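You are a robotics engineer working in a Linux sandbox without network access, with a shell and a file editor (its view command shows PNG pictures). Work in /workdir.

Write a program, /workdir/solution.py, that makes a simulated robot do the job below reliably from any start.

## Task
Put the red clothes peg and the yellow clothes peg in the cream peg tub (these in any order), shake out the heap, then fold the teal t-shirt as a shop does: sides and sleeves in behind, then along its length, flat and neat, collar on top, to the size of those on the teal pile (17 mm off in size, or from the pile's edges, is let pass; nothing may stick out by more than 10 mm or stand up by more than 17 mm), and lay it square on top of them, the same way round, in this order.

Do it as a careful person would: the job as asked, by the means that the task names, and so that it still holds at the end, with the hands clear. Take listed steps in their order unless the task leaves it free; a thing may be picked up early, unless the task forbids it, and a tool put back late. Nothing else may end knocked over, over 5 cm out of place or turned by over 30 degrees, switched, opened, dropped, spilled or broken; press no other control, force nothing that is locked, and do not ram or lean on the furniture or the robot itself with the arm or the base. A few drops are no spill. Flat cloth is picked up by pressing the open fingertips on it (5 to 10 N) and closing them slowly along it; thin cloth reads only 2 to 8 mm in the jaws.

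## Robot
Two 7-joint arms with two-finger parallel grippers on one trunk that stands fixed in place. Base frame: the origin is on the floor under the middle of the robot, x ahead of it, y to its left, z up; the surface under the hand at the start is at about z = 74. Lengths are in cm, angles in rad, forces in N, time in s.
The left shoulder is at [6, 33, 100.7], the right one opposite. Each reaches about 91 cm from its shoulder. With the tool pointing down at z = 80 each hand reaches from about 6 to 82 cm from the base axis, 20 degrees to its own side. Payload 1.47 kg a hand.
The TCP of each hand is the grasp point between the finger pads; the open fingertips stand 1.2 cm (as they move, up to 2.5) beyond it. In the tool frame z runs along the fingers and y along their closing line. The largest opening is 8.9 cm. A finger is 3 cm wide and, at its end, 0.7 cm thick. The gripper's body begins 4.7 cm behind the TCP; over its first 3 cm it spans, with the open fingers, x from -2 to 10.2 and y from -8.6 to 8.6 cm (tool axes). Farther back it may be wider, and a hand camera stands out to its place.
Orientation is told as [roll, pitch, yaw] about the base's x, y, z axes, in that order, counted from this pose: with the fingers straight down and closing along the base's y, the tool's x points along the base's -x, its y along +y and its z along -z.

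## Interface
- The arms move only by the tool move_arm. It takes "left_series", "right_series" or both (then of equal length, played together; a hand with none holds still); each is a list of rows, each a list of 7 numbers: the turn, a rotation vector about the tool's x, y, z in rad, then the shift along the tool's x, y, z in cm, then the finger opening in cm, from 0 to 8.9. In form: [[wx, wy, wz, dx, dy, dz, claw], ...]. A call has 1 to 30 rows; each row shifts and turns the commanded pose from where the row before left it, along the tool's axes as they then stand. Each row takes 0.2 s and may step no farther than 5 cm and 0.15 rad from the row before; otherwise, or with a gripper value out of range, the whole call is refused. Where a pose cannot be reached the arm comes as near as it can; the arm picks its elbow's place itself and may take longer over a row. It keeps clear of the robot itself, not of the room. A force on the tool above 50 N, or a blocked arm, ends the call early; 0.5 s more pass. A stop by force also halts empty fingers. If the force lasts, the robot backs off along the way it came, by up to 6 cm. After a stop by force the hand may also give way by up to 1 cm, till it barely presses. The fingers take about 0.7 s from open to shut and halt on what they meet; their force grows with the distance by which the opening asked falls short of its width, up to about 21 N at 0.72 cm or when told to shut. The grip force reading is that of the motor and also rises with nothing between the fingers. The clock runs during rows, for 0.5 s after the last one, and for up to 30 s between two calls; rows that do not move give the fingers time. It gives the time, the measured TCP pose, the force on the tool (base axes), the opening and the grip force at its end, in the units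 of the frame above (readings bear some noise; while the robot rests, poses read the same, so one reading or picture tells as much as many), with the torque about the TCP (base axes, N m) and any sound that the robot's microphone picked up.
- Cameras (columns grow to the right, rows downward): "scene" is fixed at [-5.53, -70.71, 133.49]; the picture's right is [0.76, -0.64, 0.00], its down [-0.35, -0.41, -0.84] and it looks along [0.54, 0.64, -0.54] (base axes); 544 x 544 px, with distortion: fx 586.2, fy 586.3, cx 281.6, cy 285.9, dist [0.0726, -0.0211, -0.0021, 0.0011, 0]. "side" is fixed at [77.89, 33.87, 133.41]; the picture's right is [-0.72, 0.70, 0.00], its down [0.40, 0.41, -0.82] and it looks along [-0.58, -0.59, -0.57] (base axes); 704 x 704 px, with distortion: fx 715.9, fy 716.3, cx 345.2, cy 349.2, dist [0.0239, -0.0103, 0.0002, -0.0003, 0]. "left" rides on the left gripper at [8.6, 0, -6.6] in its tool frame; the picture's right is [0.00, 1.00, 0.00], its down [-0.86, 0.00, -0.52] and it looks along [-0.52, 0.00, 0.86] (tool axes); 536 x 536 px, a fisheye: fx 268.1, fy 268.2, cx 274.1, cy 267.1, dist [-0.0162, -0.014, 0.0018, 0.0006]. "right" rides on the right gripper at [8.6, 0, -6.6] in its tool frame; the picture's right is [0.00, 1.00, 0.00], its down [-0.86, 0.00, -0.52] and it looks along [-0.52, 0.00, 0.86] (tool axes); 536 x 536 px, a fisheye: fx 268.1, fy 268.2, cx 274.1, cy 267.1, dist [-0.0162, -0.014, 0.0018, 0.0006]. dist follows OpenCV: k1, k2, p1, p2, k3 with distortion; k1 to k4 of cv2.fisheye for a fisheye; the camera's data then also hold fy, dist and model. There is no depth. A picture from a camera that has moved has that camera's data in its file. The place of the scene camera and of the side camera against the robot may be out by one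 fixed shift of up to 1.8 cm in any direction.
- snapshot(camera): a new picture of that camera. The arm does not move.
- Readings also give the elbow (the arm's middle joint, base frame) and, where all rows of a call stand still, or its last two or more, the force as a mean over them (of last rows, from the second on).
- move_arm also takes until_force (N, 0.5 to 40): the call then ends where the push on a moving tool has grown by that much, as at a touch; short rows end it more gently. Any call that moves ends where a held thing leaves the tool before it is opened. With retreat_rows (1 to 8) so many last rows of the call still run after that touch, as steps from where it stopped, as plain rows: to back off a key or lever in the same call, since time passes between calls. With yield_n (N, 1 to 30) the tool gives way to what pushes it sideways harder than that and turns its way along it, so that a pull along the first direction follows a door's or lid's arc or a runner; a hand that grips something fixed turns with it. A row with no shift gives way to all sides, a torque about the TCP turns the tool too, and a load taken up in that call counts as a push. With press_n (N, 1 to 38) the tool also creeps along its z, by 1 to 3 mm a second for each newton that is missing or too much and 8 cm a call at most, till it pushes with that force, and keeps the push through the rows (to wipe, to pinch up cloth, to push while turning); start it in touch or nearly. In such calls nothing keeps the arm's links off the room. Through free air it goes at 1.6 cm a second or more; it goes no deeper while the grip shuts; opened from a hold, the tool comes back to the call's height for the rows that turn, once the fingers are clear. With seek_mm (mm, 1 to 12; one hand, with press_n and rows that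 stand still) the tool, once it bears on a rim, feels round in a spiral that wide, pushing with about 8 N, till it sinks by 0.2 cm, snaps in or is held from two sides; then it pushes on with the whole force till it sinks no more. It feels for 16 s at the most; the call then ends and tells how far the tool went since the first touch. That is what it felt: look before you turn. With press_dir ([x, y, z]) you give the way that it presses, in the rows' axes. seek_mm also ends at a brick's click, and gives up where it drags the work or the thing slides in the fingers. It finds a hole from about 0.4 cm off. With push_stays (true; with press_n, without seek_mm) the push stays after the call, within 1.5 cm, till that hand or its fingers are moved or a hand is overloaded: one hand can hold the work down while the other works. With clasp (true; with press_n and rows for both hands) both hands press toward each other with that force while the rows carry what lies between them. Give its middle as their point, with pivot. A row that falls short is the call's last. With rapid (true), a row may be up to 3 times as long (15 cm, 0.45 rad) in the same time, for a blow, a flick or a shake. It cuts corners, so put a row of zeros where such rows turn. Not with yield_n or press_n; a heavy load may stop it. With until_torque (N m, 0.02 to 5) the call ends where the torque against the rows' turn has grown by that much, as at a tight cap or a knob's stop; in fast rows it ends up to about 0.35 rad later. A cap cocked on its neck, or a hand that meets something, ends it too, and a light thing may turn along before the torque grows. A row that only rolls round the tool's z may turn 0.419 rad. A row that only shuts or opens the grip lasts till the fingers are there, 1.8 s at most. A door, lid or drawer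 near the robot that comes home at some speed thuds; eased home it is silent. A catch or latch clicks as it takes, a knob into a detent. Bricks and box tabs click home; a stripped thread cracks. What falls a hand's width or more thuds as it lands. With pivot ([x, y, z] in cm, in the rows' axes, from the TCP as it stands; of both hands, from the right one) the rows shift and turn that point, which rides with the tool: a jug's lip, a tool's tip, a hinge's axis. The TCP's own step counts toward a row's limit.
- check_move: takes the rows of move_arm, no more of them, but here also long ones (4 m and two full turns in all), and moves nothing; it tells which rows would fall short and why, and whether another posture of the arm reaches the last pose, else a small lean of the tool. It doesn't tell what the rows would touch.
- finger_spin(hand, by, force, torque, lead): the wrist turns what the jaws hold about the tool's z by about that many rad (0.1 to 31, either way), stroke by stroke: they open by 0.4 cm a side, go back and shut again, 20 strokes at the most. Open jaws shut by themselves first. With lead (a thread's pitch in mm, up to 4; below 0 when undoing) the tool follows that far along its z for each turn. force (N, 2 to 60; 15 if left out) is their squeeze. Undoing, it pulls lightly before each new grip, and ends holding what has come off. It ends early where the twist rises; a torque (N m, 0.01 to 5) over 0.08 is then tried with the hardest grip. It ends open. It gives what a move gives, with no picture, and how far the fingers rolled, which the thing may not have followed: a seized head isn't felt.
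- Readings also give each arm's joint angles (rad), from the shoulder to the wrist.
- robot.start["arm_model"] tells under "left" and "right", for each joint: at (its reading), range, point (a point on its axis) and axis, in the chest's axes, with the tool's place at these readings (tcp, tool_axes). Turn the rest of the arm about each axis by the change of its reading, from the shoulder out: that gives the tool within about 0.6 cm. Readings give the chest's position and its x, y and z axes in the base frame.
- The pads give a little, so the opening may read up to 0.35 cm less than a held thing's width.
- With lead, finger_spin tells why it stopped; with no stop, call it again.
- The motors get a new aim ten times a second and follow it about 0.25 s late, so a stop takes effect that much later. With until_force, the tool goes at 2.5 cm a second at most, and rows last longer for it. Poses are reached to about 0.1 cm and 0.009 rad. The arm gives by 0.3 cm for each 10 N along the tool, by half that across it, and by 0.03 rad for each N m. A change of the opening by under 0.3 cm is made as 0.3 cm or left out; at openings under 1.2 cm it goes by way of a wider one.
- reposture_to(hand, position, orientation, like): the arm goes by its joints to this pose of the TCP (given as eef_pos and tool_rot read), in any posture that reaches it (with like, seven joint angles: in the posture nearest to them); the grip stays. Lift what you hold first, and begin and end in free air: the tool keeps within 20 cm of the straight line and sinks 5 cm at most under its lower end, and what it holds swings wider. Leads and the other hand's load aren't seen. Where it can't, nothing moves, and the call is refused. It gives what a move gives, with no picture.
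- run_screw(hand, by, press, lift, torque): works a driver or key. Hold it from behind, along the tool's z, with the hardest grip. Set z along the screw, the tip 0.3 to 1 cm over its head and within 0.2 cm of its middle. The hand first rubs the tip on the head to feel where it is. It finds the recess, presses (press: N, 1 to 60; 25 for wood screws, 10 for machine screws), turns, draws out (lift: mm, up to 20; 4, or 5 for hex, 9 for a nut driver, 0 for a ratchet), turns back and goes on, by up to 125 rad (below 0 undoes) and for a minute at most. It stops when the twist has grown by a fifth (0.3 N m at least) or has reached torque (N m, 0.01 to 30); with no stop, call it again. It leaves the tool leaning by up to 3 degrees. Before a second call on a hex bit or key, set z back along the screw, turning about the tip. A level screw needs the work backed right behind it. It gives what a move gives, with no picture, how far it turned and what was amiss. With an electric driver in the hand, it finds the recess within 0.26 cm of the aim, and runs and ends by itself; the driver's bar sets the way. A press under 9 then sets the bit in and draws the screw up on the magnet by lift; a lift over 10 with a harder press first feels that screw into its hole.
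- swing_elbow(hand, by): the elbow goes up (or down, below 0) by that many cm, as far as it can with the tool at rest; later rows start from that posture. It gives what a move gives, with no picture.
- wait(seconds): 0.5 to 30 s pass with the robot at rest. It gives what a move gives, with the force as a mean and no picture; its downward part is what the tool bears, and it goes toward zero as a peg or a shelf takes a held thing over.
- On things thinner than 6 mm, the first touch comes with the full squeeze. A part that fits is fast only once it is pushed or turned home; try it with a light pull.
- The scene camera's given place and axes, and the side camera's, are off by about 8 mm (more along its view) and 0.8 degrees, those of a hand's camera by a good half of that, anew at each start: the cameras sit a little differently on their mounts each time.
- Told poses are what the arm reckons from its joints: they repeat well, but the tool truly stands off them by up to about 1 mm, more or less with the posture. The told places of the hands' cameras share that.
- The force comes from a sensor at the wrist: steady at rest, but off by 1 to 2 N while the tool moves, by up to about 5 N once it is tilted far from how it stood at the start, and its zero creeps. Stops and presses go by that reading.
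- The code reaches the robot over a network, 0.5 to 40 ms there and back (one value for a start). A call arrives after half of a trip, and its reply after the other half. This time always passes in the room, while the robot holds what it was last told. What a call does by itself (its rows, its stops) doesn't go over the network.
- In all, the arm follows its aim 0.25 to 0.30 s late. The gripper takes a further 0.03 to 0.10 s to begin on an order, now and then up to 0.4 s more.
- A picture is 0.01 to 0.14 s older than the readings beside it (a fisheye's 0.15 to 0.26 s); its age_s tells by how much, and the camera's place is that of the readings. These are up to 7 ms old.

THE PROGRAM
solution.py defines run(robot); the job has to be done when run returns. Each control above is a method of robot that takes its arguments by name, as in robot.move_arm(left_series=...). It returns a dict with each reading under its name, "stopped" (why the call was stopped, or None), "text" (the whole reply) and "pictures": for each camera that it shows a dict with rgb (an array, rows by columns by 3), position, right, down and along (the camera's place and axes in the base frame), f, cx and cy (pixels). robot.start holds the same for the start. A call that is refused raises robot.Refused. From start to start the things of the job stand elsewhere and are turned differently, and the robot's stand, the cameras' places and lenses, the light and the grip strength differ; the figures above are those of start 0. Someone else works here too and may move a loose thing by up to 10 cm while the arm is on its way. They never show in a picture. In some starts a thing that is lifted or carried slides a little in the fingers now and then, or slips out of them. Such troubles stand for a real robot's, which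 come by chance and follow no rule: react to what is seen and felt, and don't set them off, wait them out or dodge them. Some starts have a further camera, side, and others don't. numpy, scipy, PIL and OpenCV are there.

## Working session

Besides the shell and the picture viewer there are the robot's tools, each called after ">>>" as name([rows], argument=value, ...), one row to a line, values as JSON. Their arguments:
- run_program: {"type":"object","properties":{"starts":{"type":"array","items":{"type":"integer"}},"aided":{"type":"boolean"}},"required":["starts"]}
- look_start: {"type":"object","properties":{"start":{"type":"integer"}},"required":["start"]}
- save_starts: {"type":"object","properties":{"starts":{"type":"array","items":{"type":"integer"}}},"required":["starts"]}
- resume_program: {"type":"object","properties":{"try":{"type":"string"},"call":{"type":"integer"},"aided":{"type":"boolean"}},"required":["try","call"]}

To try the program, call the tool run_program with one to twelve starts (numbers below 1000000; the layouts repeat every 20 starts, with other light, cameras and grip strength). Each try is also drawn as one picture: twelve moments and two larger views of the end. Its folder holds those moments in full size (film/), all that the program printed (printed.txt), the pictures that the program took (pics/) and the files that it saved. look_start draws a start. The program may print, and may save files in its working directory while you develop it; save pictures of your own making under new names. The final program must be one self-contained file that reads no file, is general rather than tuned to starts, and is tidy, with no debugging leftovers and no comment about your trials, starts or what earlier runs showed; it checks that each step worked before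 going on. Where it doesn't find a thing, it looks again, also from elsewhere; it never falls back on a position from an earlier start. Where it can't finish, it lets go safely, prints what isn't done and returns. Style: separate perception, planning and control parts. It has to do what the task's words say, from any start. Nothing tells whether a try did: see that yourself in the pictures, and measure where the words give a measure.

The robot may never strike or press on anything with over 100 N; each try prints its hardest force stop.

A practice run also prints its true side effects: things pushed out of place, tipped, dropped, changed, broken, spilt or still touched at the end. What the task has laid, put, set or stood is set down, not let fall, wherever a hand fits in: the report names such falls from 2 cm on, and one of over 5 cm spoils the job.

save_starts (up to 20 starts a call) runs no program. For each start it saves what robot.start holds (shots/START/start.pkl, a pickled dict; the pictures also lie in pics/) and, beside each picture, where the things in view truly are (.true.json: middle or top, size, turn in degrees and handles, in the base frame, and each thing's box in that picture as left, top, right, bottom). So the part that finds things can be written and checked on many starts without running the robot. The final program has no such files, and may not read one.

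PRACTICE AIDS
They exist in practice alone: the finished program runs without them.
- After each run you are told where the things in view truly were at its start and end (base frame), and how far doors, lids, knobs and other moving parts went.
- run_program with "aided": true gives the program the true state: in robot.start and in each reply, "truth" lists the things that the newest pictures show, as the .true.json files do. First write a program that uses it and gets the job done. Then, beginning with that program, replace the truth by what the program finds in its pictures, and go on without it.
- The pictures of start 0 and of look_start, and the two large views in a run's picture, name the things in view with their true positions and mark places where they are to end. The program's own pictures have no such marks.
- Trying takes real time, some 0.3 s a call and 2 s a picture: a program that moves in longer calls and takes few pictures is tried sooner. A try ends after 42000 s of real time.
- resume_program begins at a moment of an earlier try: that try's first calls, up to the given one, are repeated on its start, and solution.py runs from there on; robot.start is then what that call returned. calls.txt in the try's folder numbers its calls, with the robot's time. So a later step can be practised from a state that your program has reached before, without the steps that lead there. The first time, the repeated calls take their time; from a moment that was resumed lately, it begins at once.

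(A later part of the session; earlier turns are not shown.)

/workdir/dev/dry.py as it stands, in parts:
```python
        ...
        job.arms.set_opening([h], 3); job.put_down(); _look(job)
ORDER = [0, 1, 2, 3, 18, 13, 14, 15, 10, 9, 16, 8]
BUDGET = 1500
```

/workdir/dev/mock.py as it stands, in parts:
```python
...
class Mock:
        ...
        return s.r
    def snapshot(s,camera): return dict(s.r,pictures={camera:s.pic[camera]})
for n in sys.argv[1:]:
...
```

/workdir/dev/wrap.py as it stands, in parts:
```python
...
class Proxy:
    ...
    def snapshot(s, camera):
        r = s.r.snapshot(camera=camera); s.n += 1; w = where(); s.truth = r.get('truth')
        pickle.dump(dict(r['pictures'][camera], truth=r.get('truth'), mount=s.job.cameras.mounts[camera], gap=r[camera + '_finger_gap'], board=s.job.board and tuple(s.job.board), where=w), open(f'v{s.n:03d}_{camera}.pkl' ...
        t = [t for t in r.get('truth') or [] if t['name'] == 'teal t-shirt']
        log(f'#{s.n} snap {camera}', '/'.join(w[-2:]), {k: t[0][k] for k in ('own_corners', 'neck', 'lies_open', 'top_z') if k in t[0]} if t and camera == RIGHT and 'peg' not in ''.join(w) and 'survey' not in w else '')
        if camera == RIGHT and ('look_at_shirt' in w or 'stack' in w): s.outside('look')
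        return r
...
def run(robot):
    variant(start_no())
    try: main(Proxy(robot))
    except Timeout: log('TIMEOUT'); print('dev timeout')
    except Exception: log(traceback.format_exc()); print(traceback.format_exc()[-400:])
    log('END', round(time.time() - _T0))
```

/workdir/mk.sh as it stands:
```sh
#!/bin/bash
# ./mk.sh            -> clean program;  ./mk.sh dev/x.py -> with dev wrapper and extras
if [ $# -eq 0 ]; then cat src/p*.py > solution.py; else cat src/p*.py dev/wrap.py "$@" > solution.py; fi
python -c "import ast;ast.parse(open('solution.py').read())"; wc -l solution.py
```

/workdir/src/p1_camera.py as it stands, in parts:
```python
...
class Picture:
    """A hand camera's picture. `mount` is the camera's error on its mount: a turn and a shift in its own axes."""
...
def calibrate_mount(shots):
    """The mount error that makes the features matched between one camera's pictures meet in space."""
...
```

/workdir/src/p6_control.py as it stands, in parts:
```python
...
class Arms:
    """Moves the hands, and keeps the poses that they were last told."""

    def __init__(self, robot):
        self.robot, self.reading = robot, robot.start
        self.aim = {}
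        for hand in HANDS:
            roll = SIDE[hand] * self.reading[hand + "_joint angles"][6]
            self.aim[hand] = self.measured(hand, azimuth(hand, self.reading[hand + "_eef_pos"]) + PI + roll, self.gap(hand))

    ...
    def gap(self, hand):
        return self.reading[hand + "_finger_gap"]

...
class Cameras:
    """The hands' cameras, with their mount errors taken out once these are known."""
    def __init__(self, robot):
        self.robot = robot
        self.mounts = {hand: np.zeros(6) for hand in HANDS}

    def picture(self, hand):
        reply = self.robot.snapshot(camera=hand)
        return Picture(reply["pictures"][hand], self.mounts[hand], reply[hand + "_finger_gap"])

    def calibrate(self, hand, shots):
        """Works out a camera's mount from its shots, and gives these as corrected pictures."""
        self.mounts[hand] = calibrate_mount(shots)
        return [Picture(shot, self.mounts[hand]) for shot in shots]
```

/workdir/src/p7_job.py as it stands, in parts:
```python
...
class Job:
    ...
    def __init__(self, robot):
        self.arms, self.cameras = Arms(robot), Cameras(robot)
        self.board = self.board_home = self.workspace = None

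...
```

>>> run_program(starts=[0,1,2,3,18,13,14,15,10,9,16,8])

```text
start 0: the program ran to its end; ended at 2 s after 2 calls; force stops 0; side effects: none; picture: runs/012_start0/film.png
truly, at the start (base frame, cm): red clothes peg middle [39.1, -31.4, 75.6], turned -86.0 degrees; peg tub top [50.6, -34.5, 75.2], turned -90.0 degrees; yellow clothes peg middle [39.1, -36.9, 75.6], turned -86.0 degrees; teal t-shirt middle [44.9, 0.3, 77.0], its own corners (two of the hem, then the upper outer ends) [[37.8, -0.5, 74.2], [43.3, 0.1, 74.1], [48.5, -9.9, 74.1], [38.9, 7.8, 74.1]], the middle of its top edge [53.5, -2.4, 74.4], 20% lying open; folded teal t-shirt middle [43.1, -52.6, 77.9], turned -89.0 degrees; folded teal t-shirt middle [44.1, -52.2, 75.8], turned -92.0 degrees; plywood shirt board middle [43.6, -45.9, 74.4], turned -90.0 degrees; cream peg tub middle [50.6, -34.5, 76.8], turned -90.0 degrees
truly, at the end (base frame, cm): red clothes peg middle [39.1, -31.4, 75.6], turned -86.0 degrees; peg tub top [50.6, -34.5, 75.2], turned -90.0 degrees; yellow clothes peg middle [39.1, -36.9, 75.6], turned -86.0 degrees; teal t-shirt middle [44.9, 0.3, 77.0], its own corners (two of the hem, then the upper outer ends) [[37.8, -0.5, 74.2], [43.3, 0.1, 74.1], [48.5, -9.9, 74.1], [38.9, 7.8, 74.1]], the middle of its top edge [53.5, -2.4, 74.4], 20% lying open; folded teal t-shirt middle [43.1, -52.6, 77.9], turned -89.0 degrees; folded teal t-shirt middle [44.1, -52.2, 75.8], turned -92.0 degrees; plywood shirt board middle [43.6, -45.9, 74.4], turned -90.0 degrees; cream peg tub middle [50.6, -34.5, 76.8], turned -90.0 degrees
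7, in snapshot
    pickle.dump(dict(r['pictures'][camera], truth=r.get('truth'), mount=s.job.cameras.mounts[camera], gap=r[camera + '_finger_gap'], board=s.job.board and tuple(s.job.board), where=w), open(f'v{s.n:03d}_{camera}.pkl', 'wb'))
                                                                                                          ~^^^^^^^^^^^^^^^^^^^^^^^^
KeyError: 'left_finger_gap'

start 1: the program ran to its end; ended at 2 s after 2 calls; force stops 0; side effects: none; picture: runs/012_start1/film.png
truly, at the start (base frame, cm): red clothes peg middle [38.3, -33.5, 75.6], turned -95.0 degrees; peg tub top [49.2, -38.2, 75.2], turned -99.0 degrees; yellow clothes peg middle [35.1, -39.7, 75.6], turned -104.0 degrees; teal t-shirt middle [44.9, 0.3, 77.0], its own corners (two of the hem, then the upper outer ends) [[37.8, -0.5, 74.2], [43.3, 0.1, 74.1], [48.5, -9.9, 74.1], [38.9, 7.8, 74.1]], the middle of its top edge [53.5, -2.4, 74.4], 20% lying open; folded teal t-shirt middle [39.1, -55.1, 77.9], turned -97.0 degrees; folded teal t-shirt middle [40.1, -55.4, 75.8], turned -100.0 degrees; plywood shirt board middle [40.6, -48.5, 74.4], turned -99.0 degrees; cream peg tub middle [49.2, -38.2, 76.8], turned -99.0 degrees
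truly, at the end (base frame, cm): red clothes peg middle [38.3, -33.5, 75.6], turned -95.0 degrees; peg tub top [49.2, -38.2, 75.2], turned -99.0 degrees; yellow clothes peg middle [35.1, -39.7, 75.6], turned -104.0 degrees; teal t-shirt middle [44.9, 0.3, 77.0], its own corners (two of the hem, then the upper outer ends) [[37.8, -0.5, 74.2], [43.3, 0.1, 74.1], [48.5, -9.9, 74.1], [38.9, 7.8, 74.1]], the middle of its top edge [53.5, -2.4, 74.4], 20% lying open; folded teal t-shirt middle [39.1, -55.1, 77.9], turned -97.0 degrees; cream peg tub middle [49.2, -38.2, 76.8], turned -99.0 degrees; plywood shirt board middle [40.6, -48.5, 74.4], turned -99.0 degrees; folded teal t-shirt middle [40.1, -55.4, 75.8], turned -100.0 degrees; pink washing tub middle [60.5, 33.7, 77.5], turned 17.0 degrees
7, in snapshot
    pickle.dump(dict(r['pictures'][camera], truth=r.get('truth'), mount=s.job.cameras.mounts[camera], gap=r[camera + '_finger_gap'], board=s.job.board and tuple(s.job.board), where=w), open(f'v{s.n:03d}_{camera}.pkl', 'wb'))
                                                                                                          ~^^^^^^^^^^^^^^^^^^^^^^^^
KeyError: 'left_finger_gap'

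start 2: the program ran to its end; ended at 2 s after 2 calls; force stops 0; side effects: none; picture: runs/012_start2/film.png
truly, at the start (base frame, cm): red clothes peg middle [36.0, -35.6, 75.6], turned -85.0 degrees; peg tub top [47.5, -38.5, 75.2], turned -89.0 degrees; yellow clothes peg middle [36.1, -41.1, 75.6], turned -85.0 degrees; teal t-shirt middle [44.9, -4.7, 77.0], its own corners (two of the hem, then the upper outer ends) [[37.8, -5.5, 74.2], [43.3, -4.9, 74.1], [48.5, -14.9, 74.1], [38.9, 2.8, 74.1]], the middle of its top edge [53.5, -7.4, 74.4], 20% lying open; folded teal t-shirt middle [40.2, -56.8, 77.9], turned -88.0 degrees; folded teal t-shirt middle [41.2, -56.3, 75.8], turned -91.0 degrees; plywood shirt board middle [40.6, -50.1, 74.4], turned -89.0 degrees; cream peg tub middle [47.5, -38.5, 76.8], turned -89.0 degrees
truly, at the end (base frame, cm): red clothes peg middle [36.0, -35.6, 75.6], turned -85.0 degrees; peg tub top [47.5, -38.5, 75.2], turned -89.0 degrees; yellow clothes peg middle [36.1, -41.1, 75.6], turned -85.0 degrees; teal t-shirt middle [44.9, -4.7, 77.0], its own corners (two of the hem, then the upper outer ends) [[37.8, -5.5, 74.2], [43.3, -4.9, 74.1], [48.5, -14.9, 74.1], [38.9, 2.8, 74.1]], the middle of its top edge [53.5, -7.4, 74.4], 20% lying open; cream peg tub middle [47.5, -38.5, 76.8], turned -89.0 degrees; folded teal t-shirt middle [40.2, -56.8, 77.9], turned -88.0 degrees; plywood shirt board middle [40.6, -50.1, 74.4], turned -89.0 degrees; folded teal t-shirt middle [41.2, -56.3, 75.8], turned -91.0 degrees; pink washing tub middle [67.0, 27.5, 77.5], turned -1.0 degrees
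7, in snapshot
    pickle.dump(dict(r['pictures'][camera], truth=r.get('truth'), mount=s.job.cameras.mounts[camera], gap=r[camera + '_finger_gap'], board=s.job.board and tuple(s.job.board), where=w), open(f'v{s.n:03d}_{camera}.pkl', 'wb'))
                                                                                                          ~^^^^^^^^^^^^^^^^^^^^^^^^
KeyError: 'left_finger_gap'

start 3: the program ran to its end; ended at 2 s after 2 calls; force stops 0; side effects: none; picture: runs/012_start3/film.png
truly, at the start (base frame, cm): red clothes peg middle [44.7, -38.7, 75.6], turned 154.0 degrees; peg tub top [55.5, -43.3, 75.2], turned -91.0 degrees; yellow clothes peg middle [44.0, -45.5, 75.6], turned -87.0 degrees; teal t-shirt middle [48.1, -7.3, 77.0], its own corners (two of the hem, then the upper outer ends) [[55.2, -6.5, 74.2], [49.7, -7.1, 74.1], [44.5, 2.9, 74.1], [54.1, -14.8, 74.1]], the middle of its top edge [39.5, -4.6, 74.4], 20% lying open; folded teal t-shirt middle [47.6, -61.3, 77.9], turned -90.0 degrees; folded teal t-shirt middle [48.6, -61.0, 75.8], turned -93.0 degrees; plywood shirt board middle [48.3, -54.6, 74.4], turned -91.0 degrees; cream peg tub middle [55.5, -43.3, 76.8], turned -91.0 degrees
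truly, at the end (base frame, cm): red clothes peg middle [44.7, -38.7, 75.6], turned 154.0 degrees; peg tub top [55.5, -43.3, 75.2], turned -91.0 degrees; yellow clothes peg middle [44.0, -45.5, 75.6], turned -87.0 degrees; teal t-shirt middle [48.1, -7.3, 77.0], its own corners (two of the hem, then the upper outer ends) [[55.2, -6.5, 74.2], [49.7, -7.1, 74.1], [44.5, 2.9, 74.1], [54.1, -14.8, 74.1]], the middle of its top edge [39.5, -4.6, 74.4], 20% lying open; cream peg tub middle [55.5, -43.3, 76.8], turned -91.0 degrees; plywood shirt board middle [48.3, -54.6, 74.4], turned -91.0 degrees; folded teal t-shirt middle [47.6, -61.3, 77.9], turned -90.0 degrees; folded teal t-shirt middle [48.6, -61.0, 75.8], turned -93.0 degrees; pink washing tub middle [59.5, 29.5, 77.5], turned 14.0 degrees
7, in snapshot
    pickle.dump(dict(r['pictures'][camera], truth=r.get('truth'), mount=s.job.cameras.mounts[camera], gap=r[camera + '_finger_gap'], board=s.job.board and tuple(s.job.board), where=w), open(f'v{s.n:03d}_{camera}.pkl', 'wb'))
                                                                                                          ~^^^^^^^^^^^^^^^^^^^^^^^^
KeyError: 'left_finger_gap'

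start 18: the program ran to its end; ended at 2 s after 2 calls; force stops 0; side effects: none; picture: runs/012_start18/film.png
truly, at the start (base frame, cm): red clothes peg middle [41.1, -43.3, 75.6], turned -83.0 degrees; peg tub top [52.7, -45.8, 75.2], turned -87.0 degrees; yellow clothes peg middle [41.3, -48.8, 75.6], turned -83.0 degrees; teal t-shirt middle [48.1, -12.3, 77.0], its own corners (two of the hem, then the upper outer ends) [[55.2, -11.5, 74.2], [49.7, -12.1, 74.1], [44.5, -2.1, 74.1], [54.1, -19.8, 74.1]], the middle of its top edge [39.5, -9.6, 74.4], 20% lying open; folded teal t-shirt middle [46.0, -64.2, 77.9], turned -86.0 degrees; plywood shirt board middle [46.2, -57.6, 74.4], turned -87.0 degrees; folded teal t-shirt middle [47.2, -63.6, 75.8], turned -89.0 degrees; cream peg tub middle [52.7, -45.8, 76.8], turned -87.0 degrees
truly, at the end (base frame, cm): red clothes peg middle [41.1, -43.3, 75.6], turned -83.0 degrees; peg tub top [52.7, -45.8, 75.2], turned -87.0 degrees; yellow clothes peg middle [41.3, -48.8, 75.6], turned -83.0 degrees; teal t-shirt middle [48.1, -12.3, 77.0], its own corners (two of the hem, then the upper outer ends) [[55.2, -11.5, 74.2], [49.7, -12.1, 74.1], [44.5, -2.1, 74.1], [54.1, -19.8, 74.1]], the middle of its top edge [39.5, -9.6, 74.4], 20% lying open; cream peg tub middle [52.7, -45.8, 76.8], turned -87.0 degrees; plywood shirt board middle [46.2, -57.6, 74.4], turned -87.0 degrees; folded teal t-shirt middle [46.0, -64.2, 77.9], turned -86.0 degrees; folded teal t-shirt middle [47.2, -63.6, 75.8], turned -89.0 degrees; pink washing tub middle [68.0, 22.6, 77.5], turned -2.0 degrees
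7, in snapshot
    pickle.dump(dict(r['pictures'][camera], truth=r.get('truth'), mount=s.job.cameras.mounts[camera], gap=r[camera + '_finger_gap'], board=s.job.board and tuple(s.job.board), where=w), open(f'v{s.n:03d}_{camera}.pkl', 'wb'))
                                                                                                          ~^^^^^^^^^^^^^^^^^^^^^^^^
KeyError: 'left_finger_gap'

start 13: the program ran to its end; ended at 2 s after 2 calls; force stops 0; side effects: none; picture: runs/012_start13/film.png
truly, at the start (base frame, cm): red clothes peg middle [37.2, -38.1, 75.6], turned -92.0 degrees; peg tub top [48.3, -42.3, 75.2], turned -96.0 degrees; yellow clothes peg middle [37.6, -42.8, 75.6], turned 75.0 degrees; teal t-shirt middle [43.1, -7.2, 77.0], its own corners (two of the hem, then the upper outer ends) [[50.2, -6.5, 74.2], [44.7, -7.1, 74.1], [39.5, 2.9, 74.1], [49.1, -14.8, 74.1]], the middle of its top edge [34.5, -4.6, 74.4], 20% lying open; folded teal t-shirt middle [38.9, -59.6, 77.9], turned -95.0 degrees; folded teal t-shirt middle [39.9, -59.8, 75.8], turned -97.0 degrees; plywood shirt board middle [40.1, -53.0, 74.4], turned -96.0 degrees; cream peg tub middle [48.3, -42.3, 76.8], turned -96.0 degrees; pink washing tub middle [63.4, 26.5, 77.5], turned -8.0 degrees
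truly, at the end (base frame, cm): red clothes peg middle [37.2, -38.1, 75.6], turned -92.0 degrees; peg tub top [48.3, -42.3, 75.2], turned -96.0 degrees; yellow clothes peg middle [37.6, -42.8, 75.6], turned 75.0 degrees; teal t-shirt middle [43.1, -7.2, 77.0], its own corners (two of the hem, then the upper outer ends) [[50.2, -6.5, 74.2], [44.7, -7.1, 74.1], [39.5, 2.9, 74.1], [49.1, -14.8, 74.1]], the middle of its top edge [34.5, -4.6, 74.4], 20% lying open; cream peg tub middle [48.3, -42.3, 76.8], turned -96.0 degrees; folded teal t-shirt middle [38.9, -59.6, 77.9], turned -95.0 degrees; plywood shirt board middle [40.1, -53.0, 74.4], turned -96.0 degrees; folded teal t-shirt middle [39.9, -59.8, 75.8], turned -97.0 degrees; pink washing tub middle [63.4, 26.5, 77.5], turned -8.0 degrees
7, in snapshot
    pickle.dump(dict(r['pictures'][camera], truth=r.get('truth'), mount=s.job.cameras.mounts[camera], gap=r[camera + '_finger_gap'], board=s.job.board and tuple(s.job.board), where=w), open(f'v{s.n:03d}_{camera}.pkl', 'wb'))
                                                                                                          ~^^^^^^^^^^^^^^^^^^^^^^^^
KeyError: 'left_finger_gap'

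start 14: the program ran to its end; ended at 2 s after 2 calls; force stops 0; side effects: none; picture: runs/012_start14/film.png
truly, at the start (base frame, cm): red clothes peg middle [37.5, -32.4, 75.6], turned -92.0 degrees; peg tub top [48.6, -36.6, 75.2], turned -96.0 degrees; yellow clothes peg middle [36.9, -37.9, 75.6], turned -92.0 degrees; teal t-shirt middle [43.1, -2.2, 77.0], its own corners (two of the hem, then the upper outer ends) [[50.2, -1.5, 74.2], [44.7, -2.1, 74.1], [39.5, 7.9, 74.1], [49.1, -9.8, 74.1]], the middle of its top edge [34.5, 0.4, 74.4], 20% lying open; folded teal t-shirt middle [39.2, -53.9, 77.9], turned -95.0 degrees; folded teal t-shirt middle [40.2, -54.1, 75.8], turned -97.0 degrees; plywood shirt board middle [40.4, -47.3, 74.4], turned -96.0 degrees; cream peg tub middle [48.6, -36.6, 76.8], turned -96.0 degrees
truly, at the end (base frame, cm): red clothes peg middle [37.5, -32.4, 75.6], turned -92.0 degrees; peg tub top [48.6, -36.6, 75.2], turned -96.0 degrees; yellow clothes peg middle [36.9, -37.9, 75.6], turned -92.0 degrees; teal t-shirt middle [43.1, -2.2, 77.0], its own corners (two of the hem, then the upper outer ends) [[50.2, -1.5, 74.2], [44.7, -2.1, 74.1], [39.5, 7.9, 74.1], [49.1, -9.8, 74.1]], the middle of its top edge [34.5, 0.4, 74.4], 20% lying open; folded teal t-shirt middle [39.2, -53.9, 77.9], turned -95.0 degrees; cream peg tub middle [48.6, -36.6, 76.8], turned -96.0 degrees; plywood shirt board middle [40.4, -47.3, 74.4], turned -96.0 degrees; folded teal t-shirt middle [40.2, -54.1, 75.8], turned -97.0 degrees
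7, in snapshot
    pickle.dump(dict(r['pictures'][camera], truth=r.get('truth'), mount=s.job.cameras.mounts[camera], gap=r[camera + '_finger_gap'], board=s.job.board and tuple(s.job.board), where=w), open(f'v{s.n:03d}_{camera}.pkl', 'wb'))
                                                                                                          ~^^^^^^^^^^^^^^^^^^^^^^^^
KeyError: 'left_finger_gap'

start 15: the program ran to its end; ended at 2 s after 2 calls; force stops 0; side effects: none; picture: runs/012_start15/film.png
truly, at the start (base frame, cm): red clothes peg middle [34.7, -35.4, 75.6], turned -76.0 degrees; peg tub top [46.6, -36.5, 75.2], turned -80.0 degrees; yellow clothes peg middle [35.7, -40.9, 75.6], turned -76.0 degrees; teal t-shirt middle [44.9, 0.3, 77.0], its own corners (two of the hem, then the upper outer ends) [[37.8, -0.5, 74.2], [43.3, 0.1, 74.1], [48.5, -9.9, 74.1], [38.9, 7.8, 74.1]], the middle of its top edge [53.5, -2.4, 74.4], 20% lying open; folded teal t-shirt middle [42.2, -55.6, 77.9], turned -79.0 degrees; folded teal t-shirt middle [43.3, -54.4, 75.8], turned -82.0 degrees; plywood shirt board middle [41.6, -49.0, 74.4], turned -80.0 degrees; cream peg tub middle [46.6, -36.5, 76.8], turned -80.0 degrees
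truly, at the end (base frame, cm): red clothes peg middle [34.7, -35.4, 75.6], turned -76.0 degrees; peg tub top [46.6, -36.5, 75.2], turned -80.0 degrees; yellow clothes peg middle [35.7, -40.9, 75.6], turned -76.0 degrees; teal t-shirt middle [44.9, 0.3, 77.0], its own corners (two of the hem, then the upper outer ends) [[37.8, -0.5, 74.2], [43.3, 0.1, 74.1], [48.5, -9.9, 74.1], [38.9, 7.8, 74.1]], the middle of its top edge [53.5, -2.4, 74.4], 20% lying open; folded teal t-shirt middle [42.2, -55.6, 77.9], turned -79.0 degrees; cream peg tub middle [46.6, -36.5, 76.8], turned -80.0 degrees; plywood shirt board middle [41.6, -49.0, 74.4], turned -80.0 degrees; folded teal t-shirt middle [43.3, -54.4, 75.8], turned -82.0 degrees
7, in snapshot
    pickle.dump(dict(r['pictures'][camera], truth=r.get('truth'), mount=s.job.cameras.mounts[camera], gap=r[camera + '_finger_gap'], board=s.job.board and tuple(s.job.board), where=w), open(f'v{s.n:03d}_{camera}.pkl', 'wb'))
                                                                                                          ~^^^^^^^^^^^^^^^^^^^^^^^^
KeyError: 'left_finger_gap'

start 10: the program ran to its end; ended at 2 s after 2 calls; force stops 0; side effects: none; picture: runs/012_start10/film.png
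truly, at the start (base frame, cm): red clothes peg middle [32.8, -31.8, 75.6], turned 84.0 degrees; peg tub top [48.8, -34.7, 75.2], turned -89.0 degrees; yellow clothes peg middle [34.9, -36.7, 75.6], turned 117.0 degrees; teal t-shirt middle [43.1, -2.3, 77.0], its own corners (two of the hem, then the upper outer ends) [[50.2, -1.5, 74.2], [44.7, -2.1, 74.1], [39.5, 7.9, 74.1], [49.1, -9.8, 74.1]], the middle of its top edge [34.5, 0.4, 74.4], 20% lying open; folded teal t-shirt middle [41.5, -53.0, 77.9], turned -88.0 degrees; folded teal t-shirt middle [42.5, -52.5, 75.8], turned -91.0 degrees; plywood shirt board middle [41.9, -46.3, 74.4], turned -89.0 degrees; cream peg tub middle [48.8, -34.7, 76.8], turned -89.0 degrees
truly, at the end (base frame, cm): red clothes peg middle [32.8, -31.8, 75.6], turned 84.0 degrees; peg tub top [48.8, -34.7, 75.2], turned -89.0 degrees; yellow clothes peg middle [34.9, -36.7, 75.6], turned 117.0 degrees; teal t-shirt middle [43.1, -2.3, 77.0], its own corners (two of the hem, then the upper outer ends) [[50.2, -1.5, 74.2], [44.7, -2.1, 74.1], [39.5, 7.9, 74.1], [49.1, -9.8, 74.1]], the middle of its top edge [34.5, 0.4, 74.4], 20% lying open; folded teal t-shirt middle [41.5, -53.0, 77.9], turned -88.0 degrees; folded teal t-shirt middle [42.5, -52.5, 75.8], turned -91.0 degrees; plywood shirt board middle [41.9, -46.3, 74.4], turned -89.0 degrees; cream peg tub middle [48.8, -34.7, 76.8], turned -89.0 degrees; pink washing tub middle [55.5, 33.7, 77.5], turned 19.0 degrees
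7, in snapshot
    pickle.dump(dict(r['pictures'][camera], truth=r.get('truth'), mount=s.job.cameras.mounts[camera], gap=r[camera + '_finger_gap'], board=s.job.board and tuple(s.job.board), where=w), open(f'v{s.n:03d}_{camera}.pkl', 'wb'))
                                                                                                          ~^^^^^^^^^^^^^^^^^^^^^^^^
KeyError: 'left_finger_gap'

start 9: the program ran to its end; ended at 2 s after 2 calls; force stops 0; side effects: none; picture: runs/012_start9/film.png
truly, at the start (base frame, cm): red clothes peg middle [37.0, -30.7, 75.6], turned -85.0 degrees; peg tub top [48.5, -33.6, 75.2], turned -89.0 degrees; yellow clothes peg middle [37.1, -36.2, 75.6], turned -85.0 degrees; teal t-shirt middle [43.1, -2.3, 77.0], its own corners (two of the hem, then the upper outer ends) [[50.2, -1.5, 74.2], [44.7, -2.1, 74.1], [39.5, 7.9, 74.1], [49.1, -9.8, 74.1]], the middle of its top edge [34.5, 0.4, 74.4], 20% lying open; folded teal t-shirt middle [41.3, -51.8, 77.9], turned -88.0 degrees; folded teal t-shirt middle [42.3, -51.4, 75.8], turned -90.0 degrees; plywood shirt board middle [41.7, -45.2, 74.4], turned -89.0 degrees; cream peg tub middle [48.5, -33.6, 76.8], turned -89.0 degrees
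truly, at the end (base frame, cm): red clothes peg middle [37.0, -30.7, 75.6], turned -85.0 degrees; peg tub top [48.5, -33.6, 75.2], turned -89.0 degrees; yellow clothes peg middle [37.1, -36.2, 75.6], turned -85.0 degrees; teal t-shirt middle [43.1, -2.3, 77.0], its own corners (two of the hem, then the upper outer ends) [[50.2, -1.5, 74.2], [44.7, -2.1, 74.1], [39.5, 7.9, 74.1], [49.1, -9.8, 74.1]], the middle of its top edge [34.5, 0.4, 74.4], 20% lying open; folded teal t-shirt middle [41.3, -51.8, 77.9], turned -88.0 degrees; folded teal t-shirt middle [42.3, -51.4, 75.8], turned -90.0 degrees; plywood shirt board middle [41.7, -45.2, 74.4], turned -89.0 degrees; cream peg tub middle [48.5, -33.6, 76.8], turned -89.0 degrees; pink washing tub middle [67.4, 32.6, 77.5], turned 2.0 degrees
7, in snapshot
    pickle.dump(dict(r['pictures'][camera], truth=r.get('truth'), mount=s.job.cameras.mounts[camera], gap=r[camera + '_finger_gap'], board=s.job.board and tuple(s.job.board), where=w), open(f'v{s.n:03d}_{camera}.pkl', 'wb'))
                                                                                                          ~^^^^^^^^^^^^^^^^^^^^^^^^
KeyError: 'left_finger_gap'

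start 16: the program ran to its end; ended at 2 s after 2 calls; force stops 0; side effects: none; picture: runs/012_start16/film.png
truly, at the start (base frame, cm): red clothes peg middle [37.5, -32.1, 75.6], turned -85.0 degrees; peg tub top [49.1, -34.9, 75.2], turned -89.0 degrees; yellow clothes peg middle [37.6, -37.6, 75.6], turned -85.0 degrees; teal t-shirt middle [43.1, -2.3, 77.0], its own corners (two of the hem, then the upper outer ends) [[50.2, -1.5, 74.2], [44.7, -2.1, 74.1], [39.5, 7.9, 74.1], [49.1, -9.8, 74.1]], the middle of its top edge [34.5, 0.4, 74.4], 20% lying open; folded teal t-shirt middle [41.8, -53.2, 77.9], turned -88.0 degrees; folded teal t-shirt middle [42.8, -52.7, 75.8], turned -91.0 degrees; plywood shirt board middle [42.2, -46.5, 74.4], turned -89.0 degrees; cream peg tub middle [49.1, -34.9, 76.8], turned -89.0 degrees
truly, at the end (base frame, cm): red clothes peg middle [37.5, -32.1, 75.6], turned -85.0 degrees; peg tub top [49.1, -34.9, 75.2], turned -89.0 degrees; yellow clothes peg middle [37.6, -37.6, 75.6], turned -85.0 degrees; teal t-shirt middle [43.1, -2.3, 77.0], its own corners (two of the hem, then the upper outer ends) [[50.2, -1.5, 74.2], [44.7, -2.1, 74.1], [39.5, 7.9, 74.1], [49.1, -9.8, 74.1]], the middle of its top edge [34.5, 0.4, 74.4], 20% lying open; folded teal t-shirt middle [41.8, -53.2, 77.9], turned -88.0 degrees; folded teal t-shirt middle [42.8, -52.7, 75.8], turned -91.0 degrees; plywood shirt board middle [42.2, -46.5, 74.4], turned -89.0 degrees; cream peg tub middle [49.1, -34.9, 76.8], turned -89.0 degrees
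7, in snapshot
    pickle.dump(dict(r['pictures'][camera], truth=r.get('truth'), mount=s.job.cameras.mounts[camera], gap=r[camera + '_finger_gap'], board=s.job.board and tuple(s.job.board), where=w), open(f'v{s.n:03d}_{camera}.pkl', 'wb'))
                                                                                                          ~^^^^^^^^^^^^^^^^^^^^^^^^
KeyError: 'left_finger_gap'

start 8: the program ran to its end; ended at 2 s after 2 calls; force stops 0; side effects: none; picture: runs/012_start8/film.png
truly, at the start (base frame, cm): red clothes peg middle [37.8, -29.9, 75.6], turned 140.0 degrees; peg tub top [48.6, -34.7, 75.2], turned -88.0 degrees; yellow clothes peg middle [37.3, -37.6, 75.6], turned -84.0 degrees; teal t-shirt middle [43.1, -2.2, 77.0], its own corners (two of the hem, then the upper outer ends) [[50.2, -1.5, 74.2], [44.7, -2.1, 74.1], [39.5, 7.9, 74.1], [49.1, -9.8, 74.1]], the middle of its top edge [34.5, 0.4, 74.4], 20% lying open; folded teal t-shirt middle [41.9, -53.1, 77.9], turned -86.0 degrees; folded teal t-shirt middle [43.1, -52.5, 75.8], turned -89.0 degrees; plywood shirt board middle [42.1, -46.4, 74.4], turned -88.0 degrees; cream peg tub middle [48.6, -34.7, 76.8], turned -88.0 degrees
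truly, at the end (base frame, cm): red clothes peg middle [37.8, -29.9, 75.6], turned 140.0 degrees; peg tub top [48.6, -34.7, 75.2], turned -88.0 degrees; yellow clothes peg middle [37.3, -37.6, 75.6], turned -84.0 degrees; teal t-shirt middle [43.1, -2.2, 77.0], its own corners (two of the hem, then the upper outer ends) [[50.2, -1.5, 74.2], [44.7, -2.1, 74.1], [39.5, 7.9, 74.1], [49.1, -9.8, 74.1]], the middle of its top edge [34.5, 0.4, 74.4], 20% lying open; folded teal t-shirt middle [41.9, -53.1, 77.9], turned -86.0 degrees; folded teal t-shirt middle [43.1, -52.5, 75.8], turned -89.0 degrees; plywood shirt board middle [42.1, -46.4, 74.4], turned -88.0 degrees; cream peg tub middle [48.6, -34.7, 76.8], turned -88.0 degrees; pink washing tub middle [66.3, 31.3, 77.5], turned -11.0 degrees
7, in snapshot
    pickle.dump(dict(r['pictures'][camera], truth=r.get('truth'), mount=s.job.cameras.mounts[camera], gap=r[camera + '_finger_gap'], board=s.job.board and tuple(s.job.board), where=w), open(f'v{s.n:03d}_{camera}.pkl', 'wb'))
                                                                                                          ~^^^^^^^^^^^^^^^^^^^^^^^^
KeyError: 'left_finger_gap'
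```

```bash
cd /workdir; python - <<'E'
p='src/p6_control.py'; s=open(p).read()
s=s.replace('''    def __init__(self, robot):
        self.robot = robot
        self.mounts''','''    def __init__(self, robot, arms):
        self.robot, self.arms = robot, arms
        self.mounts''').replace('''        reply = self.robot.snapshot(camera=hand)
        return Picture(reply["pictures"][hand], self.mounts[hand], reply[hand + "_finger_gap"])''','''        return Picture(self.robot.snapshot(camera=hand)["pictures"][hand], self.mounts[hand], self.arms.gap(hand))''').replace('''        """Works out a camera's mount from its shots, and gives these as corrected pictures."""
        self.mounts[hand] = calibrate_mount(shots)
        return [Picture(shot, self.mounts[hand]) for shot in shots]''','''        self.mounts[hand] = calibrate_mount(shots)''')
open(p,'w').write(s)
p='src/p7_job.py'; s=open(p).read()
s=s.replace("        self.arms, self.cameras = Arms(robot), Cameras(robot)\n","        self.arms = Arms(robot)\n        self.cameras = Cameras(robot, self.arms)\n")
open(p,'w').write(s)
p='dev/wrap.py'; s=open(p).read()
s=s.replace("gap=r[camera + '_finger_gap']","gap=s.job.arms.gap(camera)").replace("print(traceback.format_exc()[-400:])","print('CRASH')")
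open(p,'w').write(s)
p='dev/mock.py'; s=open(p).read()
s=s.replace("return dict(s.r,pictures=","return dict(pictures=")
open(p,'w').write(s)
p='dev/dry.py'; s=open(p).read()
s=s.replace("ORDER = [0, 1, 2, 3, 18, 13, 14, 15, 10, 9, 16, 8]","ORDER = [18, 13, 8, 10, 15, 1]")
open(p,'w').write(s)
E
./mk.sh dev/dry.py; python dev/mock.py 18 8
```

```text
1332 solution.py
```

>>> run_program(starts=[18,13,8,10,15,1])

```text
start 18: the program ran to its end; ended at 120 s after 80 calls; force stops 0; side effects: none; picture: runs/013_start18/film.png
truly, at the start (base frame, cm): red clothes peg middle [41.1, -43.3, 75.6], turned -83.0 degrees; peg tub top [52.7, -45.8, 75.2], turned -87.0 degrees; yellow clothes peg middle [41.3, -48.8, 75.6], turned -83.0 degrees; teal t-shirt middle [48.1, -12.3, 77.0], its own corners (two of the hem, then the upper outer ends) [[55.2, -11.5, 74.2], [49.7, -12.1, 74.1], [44.5, -2.1, 74.1], [54.1, -19.8, 74.1]], the middle of its top edge [39.5, -9.6, 74.4], 20% lying open; folded teal t-shirt middle [46.0, -64.2, 77.9], turned -86.0 degrees; plywood shirt board middle [46.2, -57.6, 74.4], turned -87.0 degrees; folded teal t-shirt middle [47.2, -63.6, 75.8], turned -89.0 degrees; cream peg tub middle [52.7, -45.8, 76.8], turned -87.0 degrees
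truly, at the end (base frame, cm): red clothes peg middle [53.0, -43.9, 76.0], turned -89.0 degrees; peg tub top [52.7, -45.8, 75.2], turned -87.0 degrees; yellow clothes peg middle [52.8, -47.2, 76.0], turned -86.0 degrees; teal t-shirt middle [48.1, -12.3, 77.0], its own corners (two of the hem, then the upper outer ends) [[55.2, -11.5, 74.2], [49.7, -12.1, 74.1], [44.5, -2.1, 74.1], [54.1, -19.8, 74.1]], the middle of its top edge [39.5, -9.6, 74.4], 20% lying open; pink washing tub middle [68.0, 22.6, 77.5], turned -2.0 degrees; cream peg tub middle [52.7, -45.8, 76.8], turned -87.0 degrees
CRASH

start 13: the program ran to its end; ended at 122 s after 83 calls; force stops 0; side effects: shop shirt is still touched; picture: runs/013_start13/film.png
truly, at the start (base frame, cm): red clothes peg middle [37.2, -38.1, 75.6], turned -92.0 degrees; peg tub top [48.3, -42.3, 75.2], turned -96.0 degrees; yellow clothes peg middle [37.6, -42.8, 75.6], turned 75.0 degrees; teal t-shirt middle [43.1, -7.2, 77.0], its own corners (two of the hem, then the upper outer ends) [[50.2, -6.5, 74.2], [44.7, -7.1, 74.1], [39.5, 2.9, 74.1], [49.1, -14.8, 74.1]], the middle of its top edge [34.5, -4.6, 74.4], 20% lying open; folded teal t-shirt middle [38.9, -59.6, 77.9], turned -95.0 degrees; folded teal t-shirt middle [39.9, -59.8, 75.8], turned -97.0 degrees; plywood shirt board middle [40.1, -53.0, 74.4], turned -96.0 degrees; cream peg tub middle [48.3, -42.3, 76.8], turned -96.0 degrees; pink washing tub middle [63.4, 26.5, 77.5], turned -8.0 degrees
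truly, at the end (base frame, cm): red clothes peg middle [48.6, -40.6, 76.0], turned -95.0 degrees; peg tub top [48.3, -42.3, 75.2], turned -96.0 degrees; yellow clothes peg middle [48.2, -43.8, 76.0], turned 85.0 degrees; teal t-shirt middle [54.8, -16.4, 75.6], its own corners (two of the hem, then the upper outer ends) [[30.2, -18.5, 74.2], [50.0, -4.4, 74.5], [67.8, -17.0, 76.1], [63.8, -26.5, 74.8]], the middle of its top edge [69.3, -20.3, 79.2], 40% lying open; cream peg tub middle [48.3, -42.3, 76.8], turned -96.0 degrees; plywood shirt board middle [40.1, -53.0, 74.4], turned -96.0 degrees; folded teal t-shirt middle [39.9, -59.8, 75.8], turned -97.0 degrees; folded teal t-shirt middle [38.9, -59.6, 77.9], turned -95.0 degrees; pink washing tub middle [63.4, 26.5, 77.5], turned -7.0 degrees
CRASH

start 8: the program ran to its end; ended at 136 s after 86 calls; force stops 0; side effects: none; picture: runs/013_start8/film.png
truly, at the start (base frame, cm): red clothes peg middle [37.8, -29.9, 75.6], turned 140.0 degrees; peg tub top [48.6, -34.7, 75.2], turned -88.0 degrees; yellow clothes peg middle [37.3, -37.6, 75.6], turned -84.0 degrees; teal t-shirt middle [43.1, -2.2, 77.0], its own corners (two of the hem, then the upper outer ends) [[50.2, -1.5, 74.2], [44.7, -2.1, 74.1], [39.5, 7.9, 74.1], [49.1, -9.8, 74.1]], the middle of its top edge [34.5, 0.4, 74.4], 20% lying open; folded teal t-shirt middle [41.9, -53.1, 77.9], turned -86.0 degrees; folded teal t-shirt middle [43.1, -52.5, 75.8], turned -89.0 degrees; plywood shirt board middle [42.1, -46.4, 74.4], turned -88.0 degrees; cream peg tub middle [48.6, -34.7, 76.8], turned -88.0 degrees
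truly, at the end (base frame, cm): red clothes peg middle [49.0, -32.9, 76.0], turned 91.0 degrees; peg tub top [48.7, -34.7, 75.2], turned -88.0 degrees; yellow clothes peg middle [48.9, -36.2, 76.0], turned -88.0 degrees; teal t-shirt middle [43.1, -2.2, 77.0], its own corners (two of the hem, then the upper outer ends) [[50.2, -1.5, 74.2], [44.7, -2.1, 74.1], [39.5, 7.9, 74.1], [49.1, -9.8, 74.1]], the middle of its top edge [34.5, 0.4, 74.4], 20% lying open; cream peg tub middle [48.7, -34.7, 76.8], turned -88.0 degrees

start 10: the program ran to its end; ended at 141 s after 86 calls; force stops 0; side effects: none; picture: runs/013_start10/film.png
truly, at the start (base frame, cm): red clothes peg middle [32.8, -31.8, 75.6], turned 84.0 degrees; peg tub top [48.8, -34.7, 75.2], turned -89.0 degrees; yellow clothes peg middle [34.9, -36.7, 75.6], turned 117.0 degrees; teal t-shirt middle [43.1, -2.3, 77.0], its own corners (two of the hem, then the upper outer ends) [[50.2, -1.5, 74.2], [44.7, -2.1, 74.1], [39.5, 7.9, 74.1], [49.1, -9.8, 74.1]], the middle of its top edge [34.5, 0.4, 74.4], 20% lying open; folded teal t-shirt middle [41.5, -53.0, 77.9], turned -88.0 degrees; folded teal t-shirt middle [42.5, -52.5, 75.8], turned -91.0 degrees; plywood shirt board middle [41.9, -46.3, 74.4], turned -89.0 degrees; cream peg tub middle [48.8, -34.7, 76.8], turned -89.0 degrees
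truly, at the end (base frame, cm): red clothes peg middle [48.7, -32.8, 76.0], turned 91.0 degrees; peg tub top [48.8, -34.7, 75.2], turned -89.0 degrees; yellow clothes peg middle [49.0, -36.1, 76.0], turned 93.0 degrees; teal t-shirt middle [43.1, -2.3, 77.0], its own corners (two of the hem, then the upper outer ends) [[50.2, -1.5, 74.2], [44.7, -2.1, 74.1], [39.5, 7.9, 74.1], [49.1, -9.8, 74.1]], the middle of its top edge [34.5, 0.4, 74.4], 20% lying open; cream peg tub middle [48.8, -34.7, 76.8], turned -89.0 degrees; pink washing tub middle [55.5, 33.7, 77.5], turned 19.0 degrees

start 15: the program ran to its end; ended at 120 s after 82 calls; force stops 0; side effects: none; picture: runs/013_start15/film.png
truly, at the start (base frame, cm): red clothes peg middle [34.7, -35.4, 75.6], turned -76.0 degrees; peg tub top [46.6, -36.5, 75.2], turned -80.0 degrees; yellow clothes peg middle [35.7, -40.9, 75.6], turned -76.0 degrees; teal t-shirt middle [44.9, 0.3, 77.0], its own corners (two of the hem, then the upper outer ends) [[37.8, -0.5, 74.2], [43.3, 0.1, 74.1], [48.5, -9.9, 74.1], [38.9, 7.8, 74.1]], the middle of its top edge [53.5, -2.4, 74.4], 20% lying open; folded teal t-shirt middle [42.2, -55.6, 77.9], turned -79.0 degrees; folded teal t-shirt middle [43.3, -54.4, 75.8], turned -82.0 degrees; plywood shirt board middle [41.6, -49.0, 74.4], turned -80.0 degrees; cream peg tub middle [46.6, -36.5, 76.8], turned -80.0 degrees
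truly, at the end (base frame, cm): red clothes peg middle [46.2, -34.7, 76.0], turned -78.0 degrees; peg tub top [46.6, -36.5, 75.2], turned -80.0 degrees; yellow clothes peg middle [47.0, -38.0, 76.0], turned -79.0 degrees; teal t-shirt middle [44.8, 1.1, 76.7], its own corners (two of the hem, then the upper outer ends) [[37.7, 0.1, 74.2], [43.3, 0.1, 74.1], [48.5, -9.9, 74.1], [40.4, 10.0, 74.1]], the middle of its top edge [53.5, -2.4, 74.4], 21% lying open; cream peg tub middle [46.6, -36.5, 76.8], turned -80.0 degrees; plywood shirt board middle [41.6, -49.0, 74.4], turned -80.0 degrees
CRASH

start 1: the program ran to its end; ended at 142 s after 90 calls; force stops 0; side effects: none; picture: runs/013_start1/film.png
truly, at the start (base frame, cm): red clothes peg middle [38.3, -33.5, 75.6], turned -95.0 degrees; peg tub top [49.2, -38.2, 75.2], turned -99.0 degrees; yellow clothes peg middle [35.1, -39.7, 75.6], turned -104.0 degrees; teal t-shirt middle [44.9, 0.3, 77.0], its own corners (two of the hem, then the upper outer ends) [[37.8, -0.5, 74.2], [43.3, 0.1, 74.1], [48.5, -9.9, 74.1], [38.9, 7.8, 74.1]], the middle of its top edge [53.5, -2.4, 74.4], 20% lying open; folded teal t-shirt middle [39.1, -55.1, 77.9], turned -97.0 degrees; folded teal t-shirt middle [40.1, -55.4, 75.8], turned -100.0 degrees; plywood shirt board middle [40.6, -48.5, 74.4], turned -99.0 degrees; cream peg tub middle [49.2, -38.2, 76.8], turned -99.0 degrees
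truly, at the end (base frame, cm): red clothes peg middle [49.7, -36.5, 76.0], turned -98.0 degrees; peg tub top [49.2, -38.2, 75.2], turned -99.0 degrees; yellow clothes peg middle [49.1, -39.8, 76.0], turned -98.0 degrees; teal t-shirt middle [44.8, 1.1, 76.7], its own corners (two of the hem, then the upper outer ends) [[37.7, -0.1, 74.2], [43.3, 0.1, 74.1], [48.5, -9.9, 74.1], [40.4, 9.8, 74.1]], the middle of its top edge [53.5, -2.4, 74.4], 21% lying open; cream peg tub middle [49.2, -38.2, 76.8], turned -99.0 degrees; plywood shirt board middle [40.6, -48.5, 74.4], turned -99.0 degrees
CRASH
```

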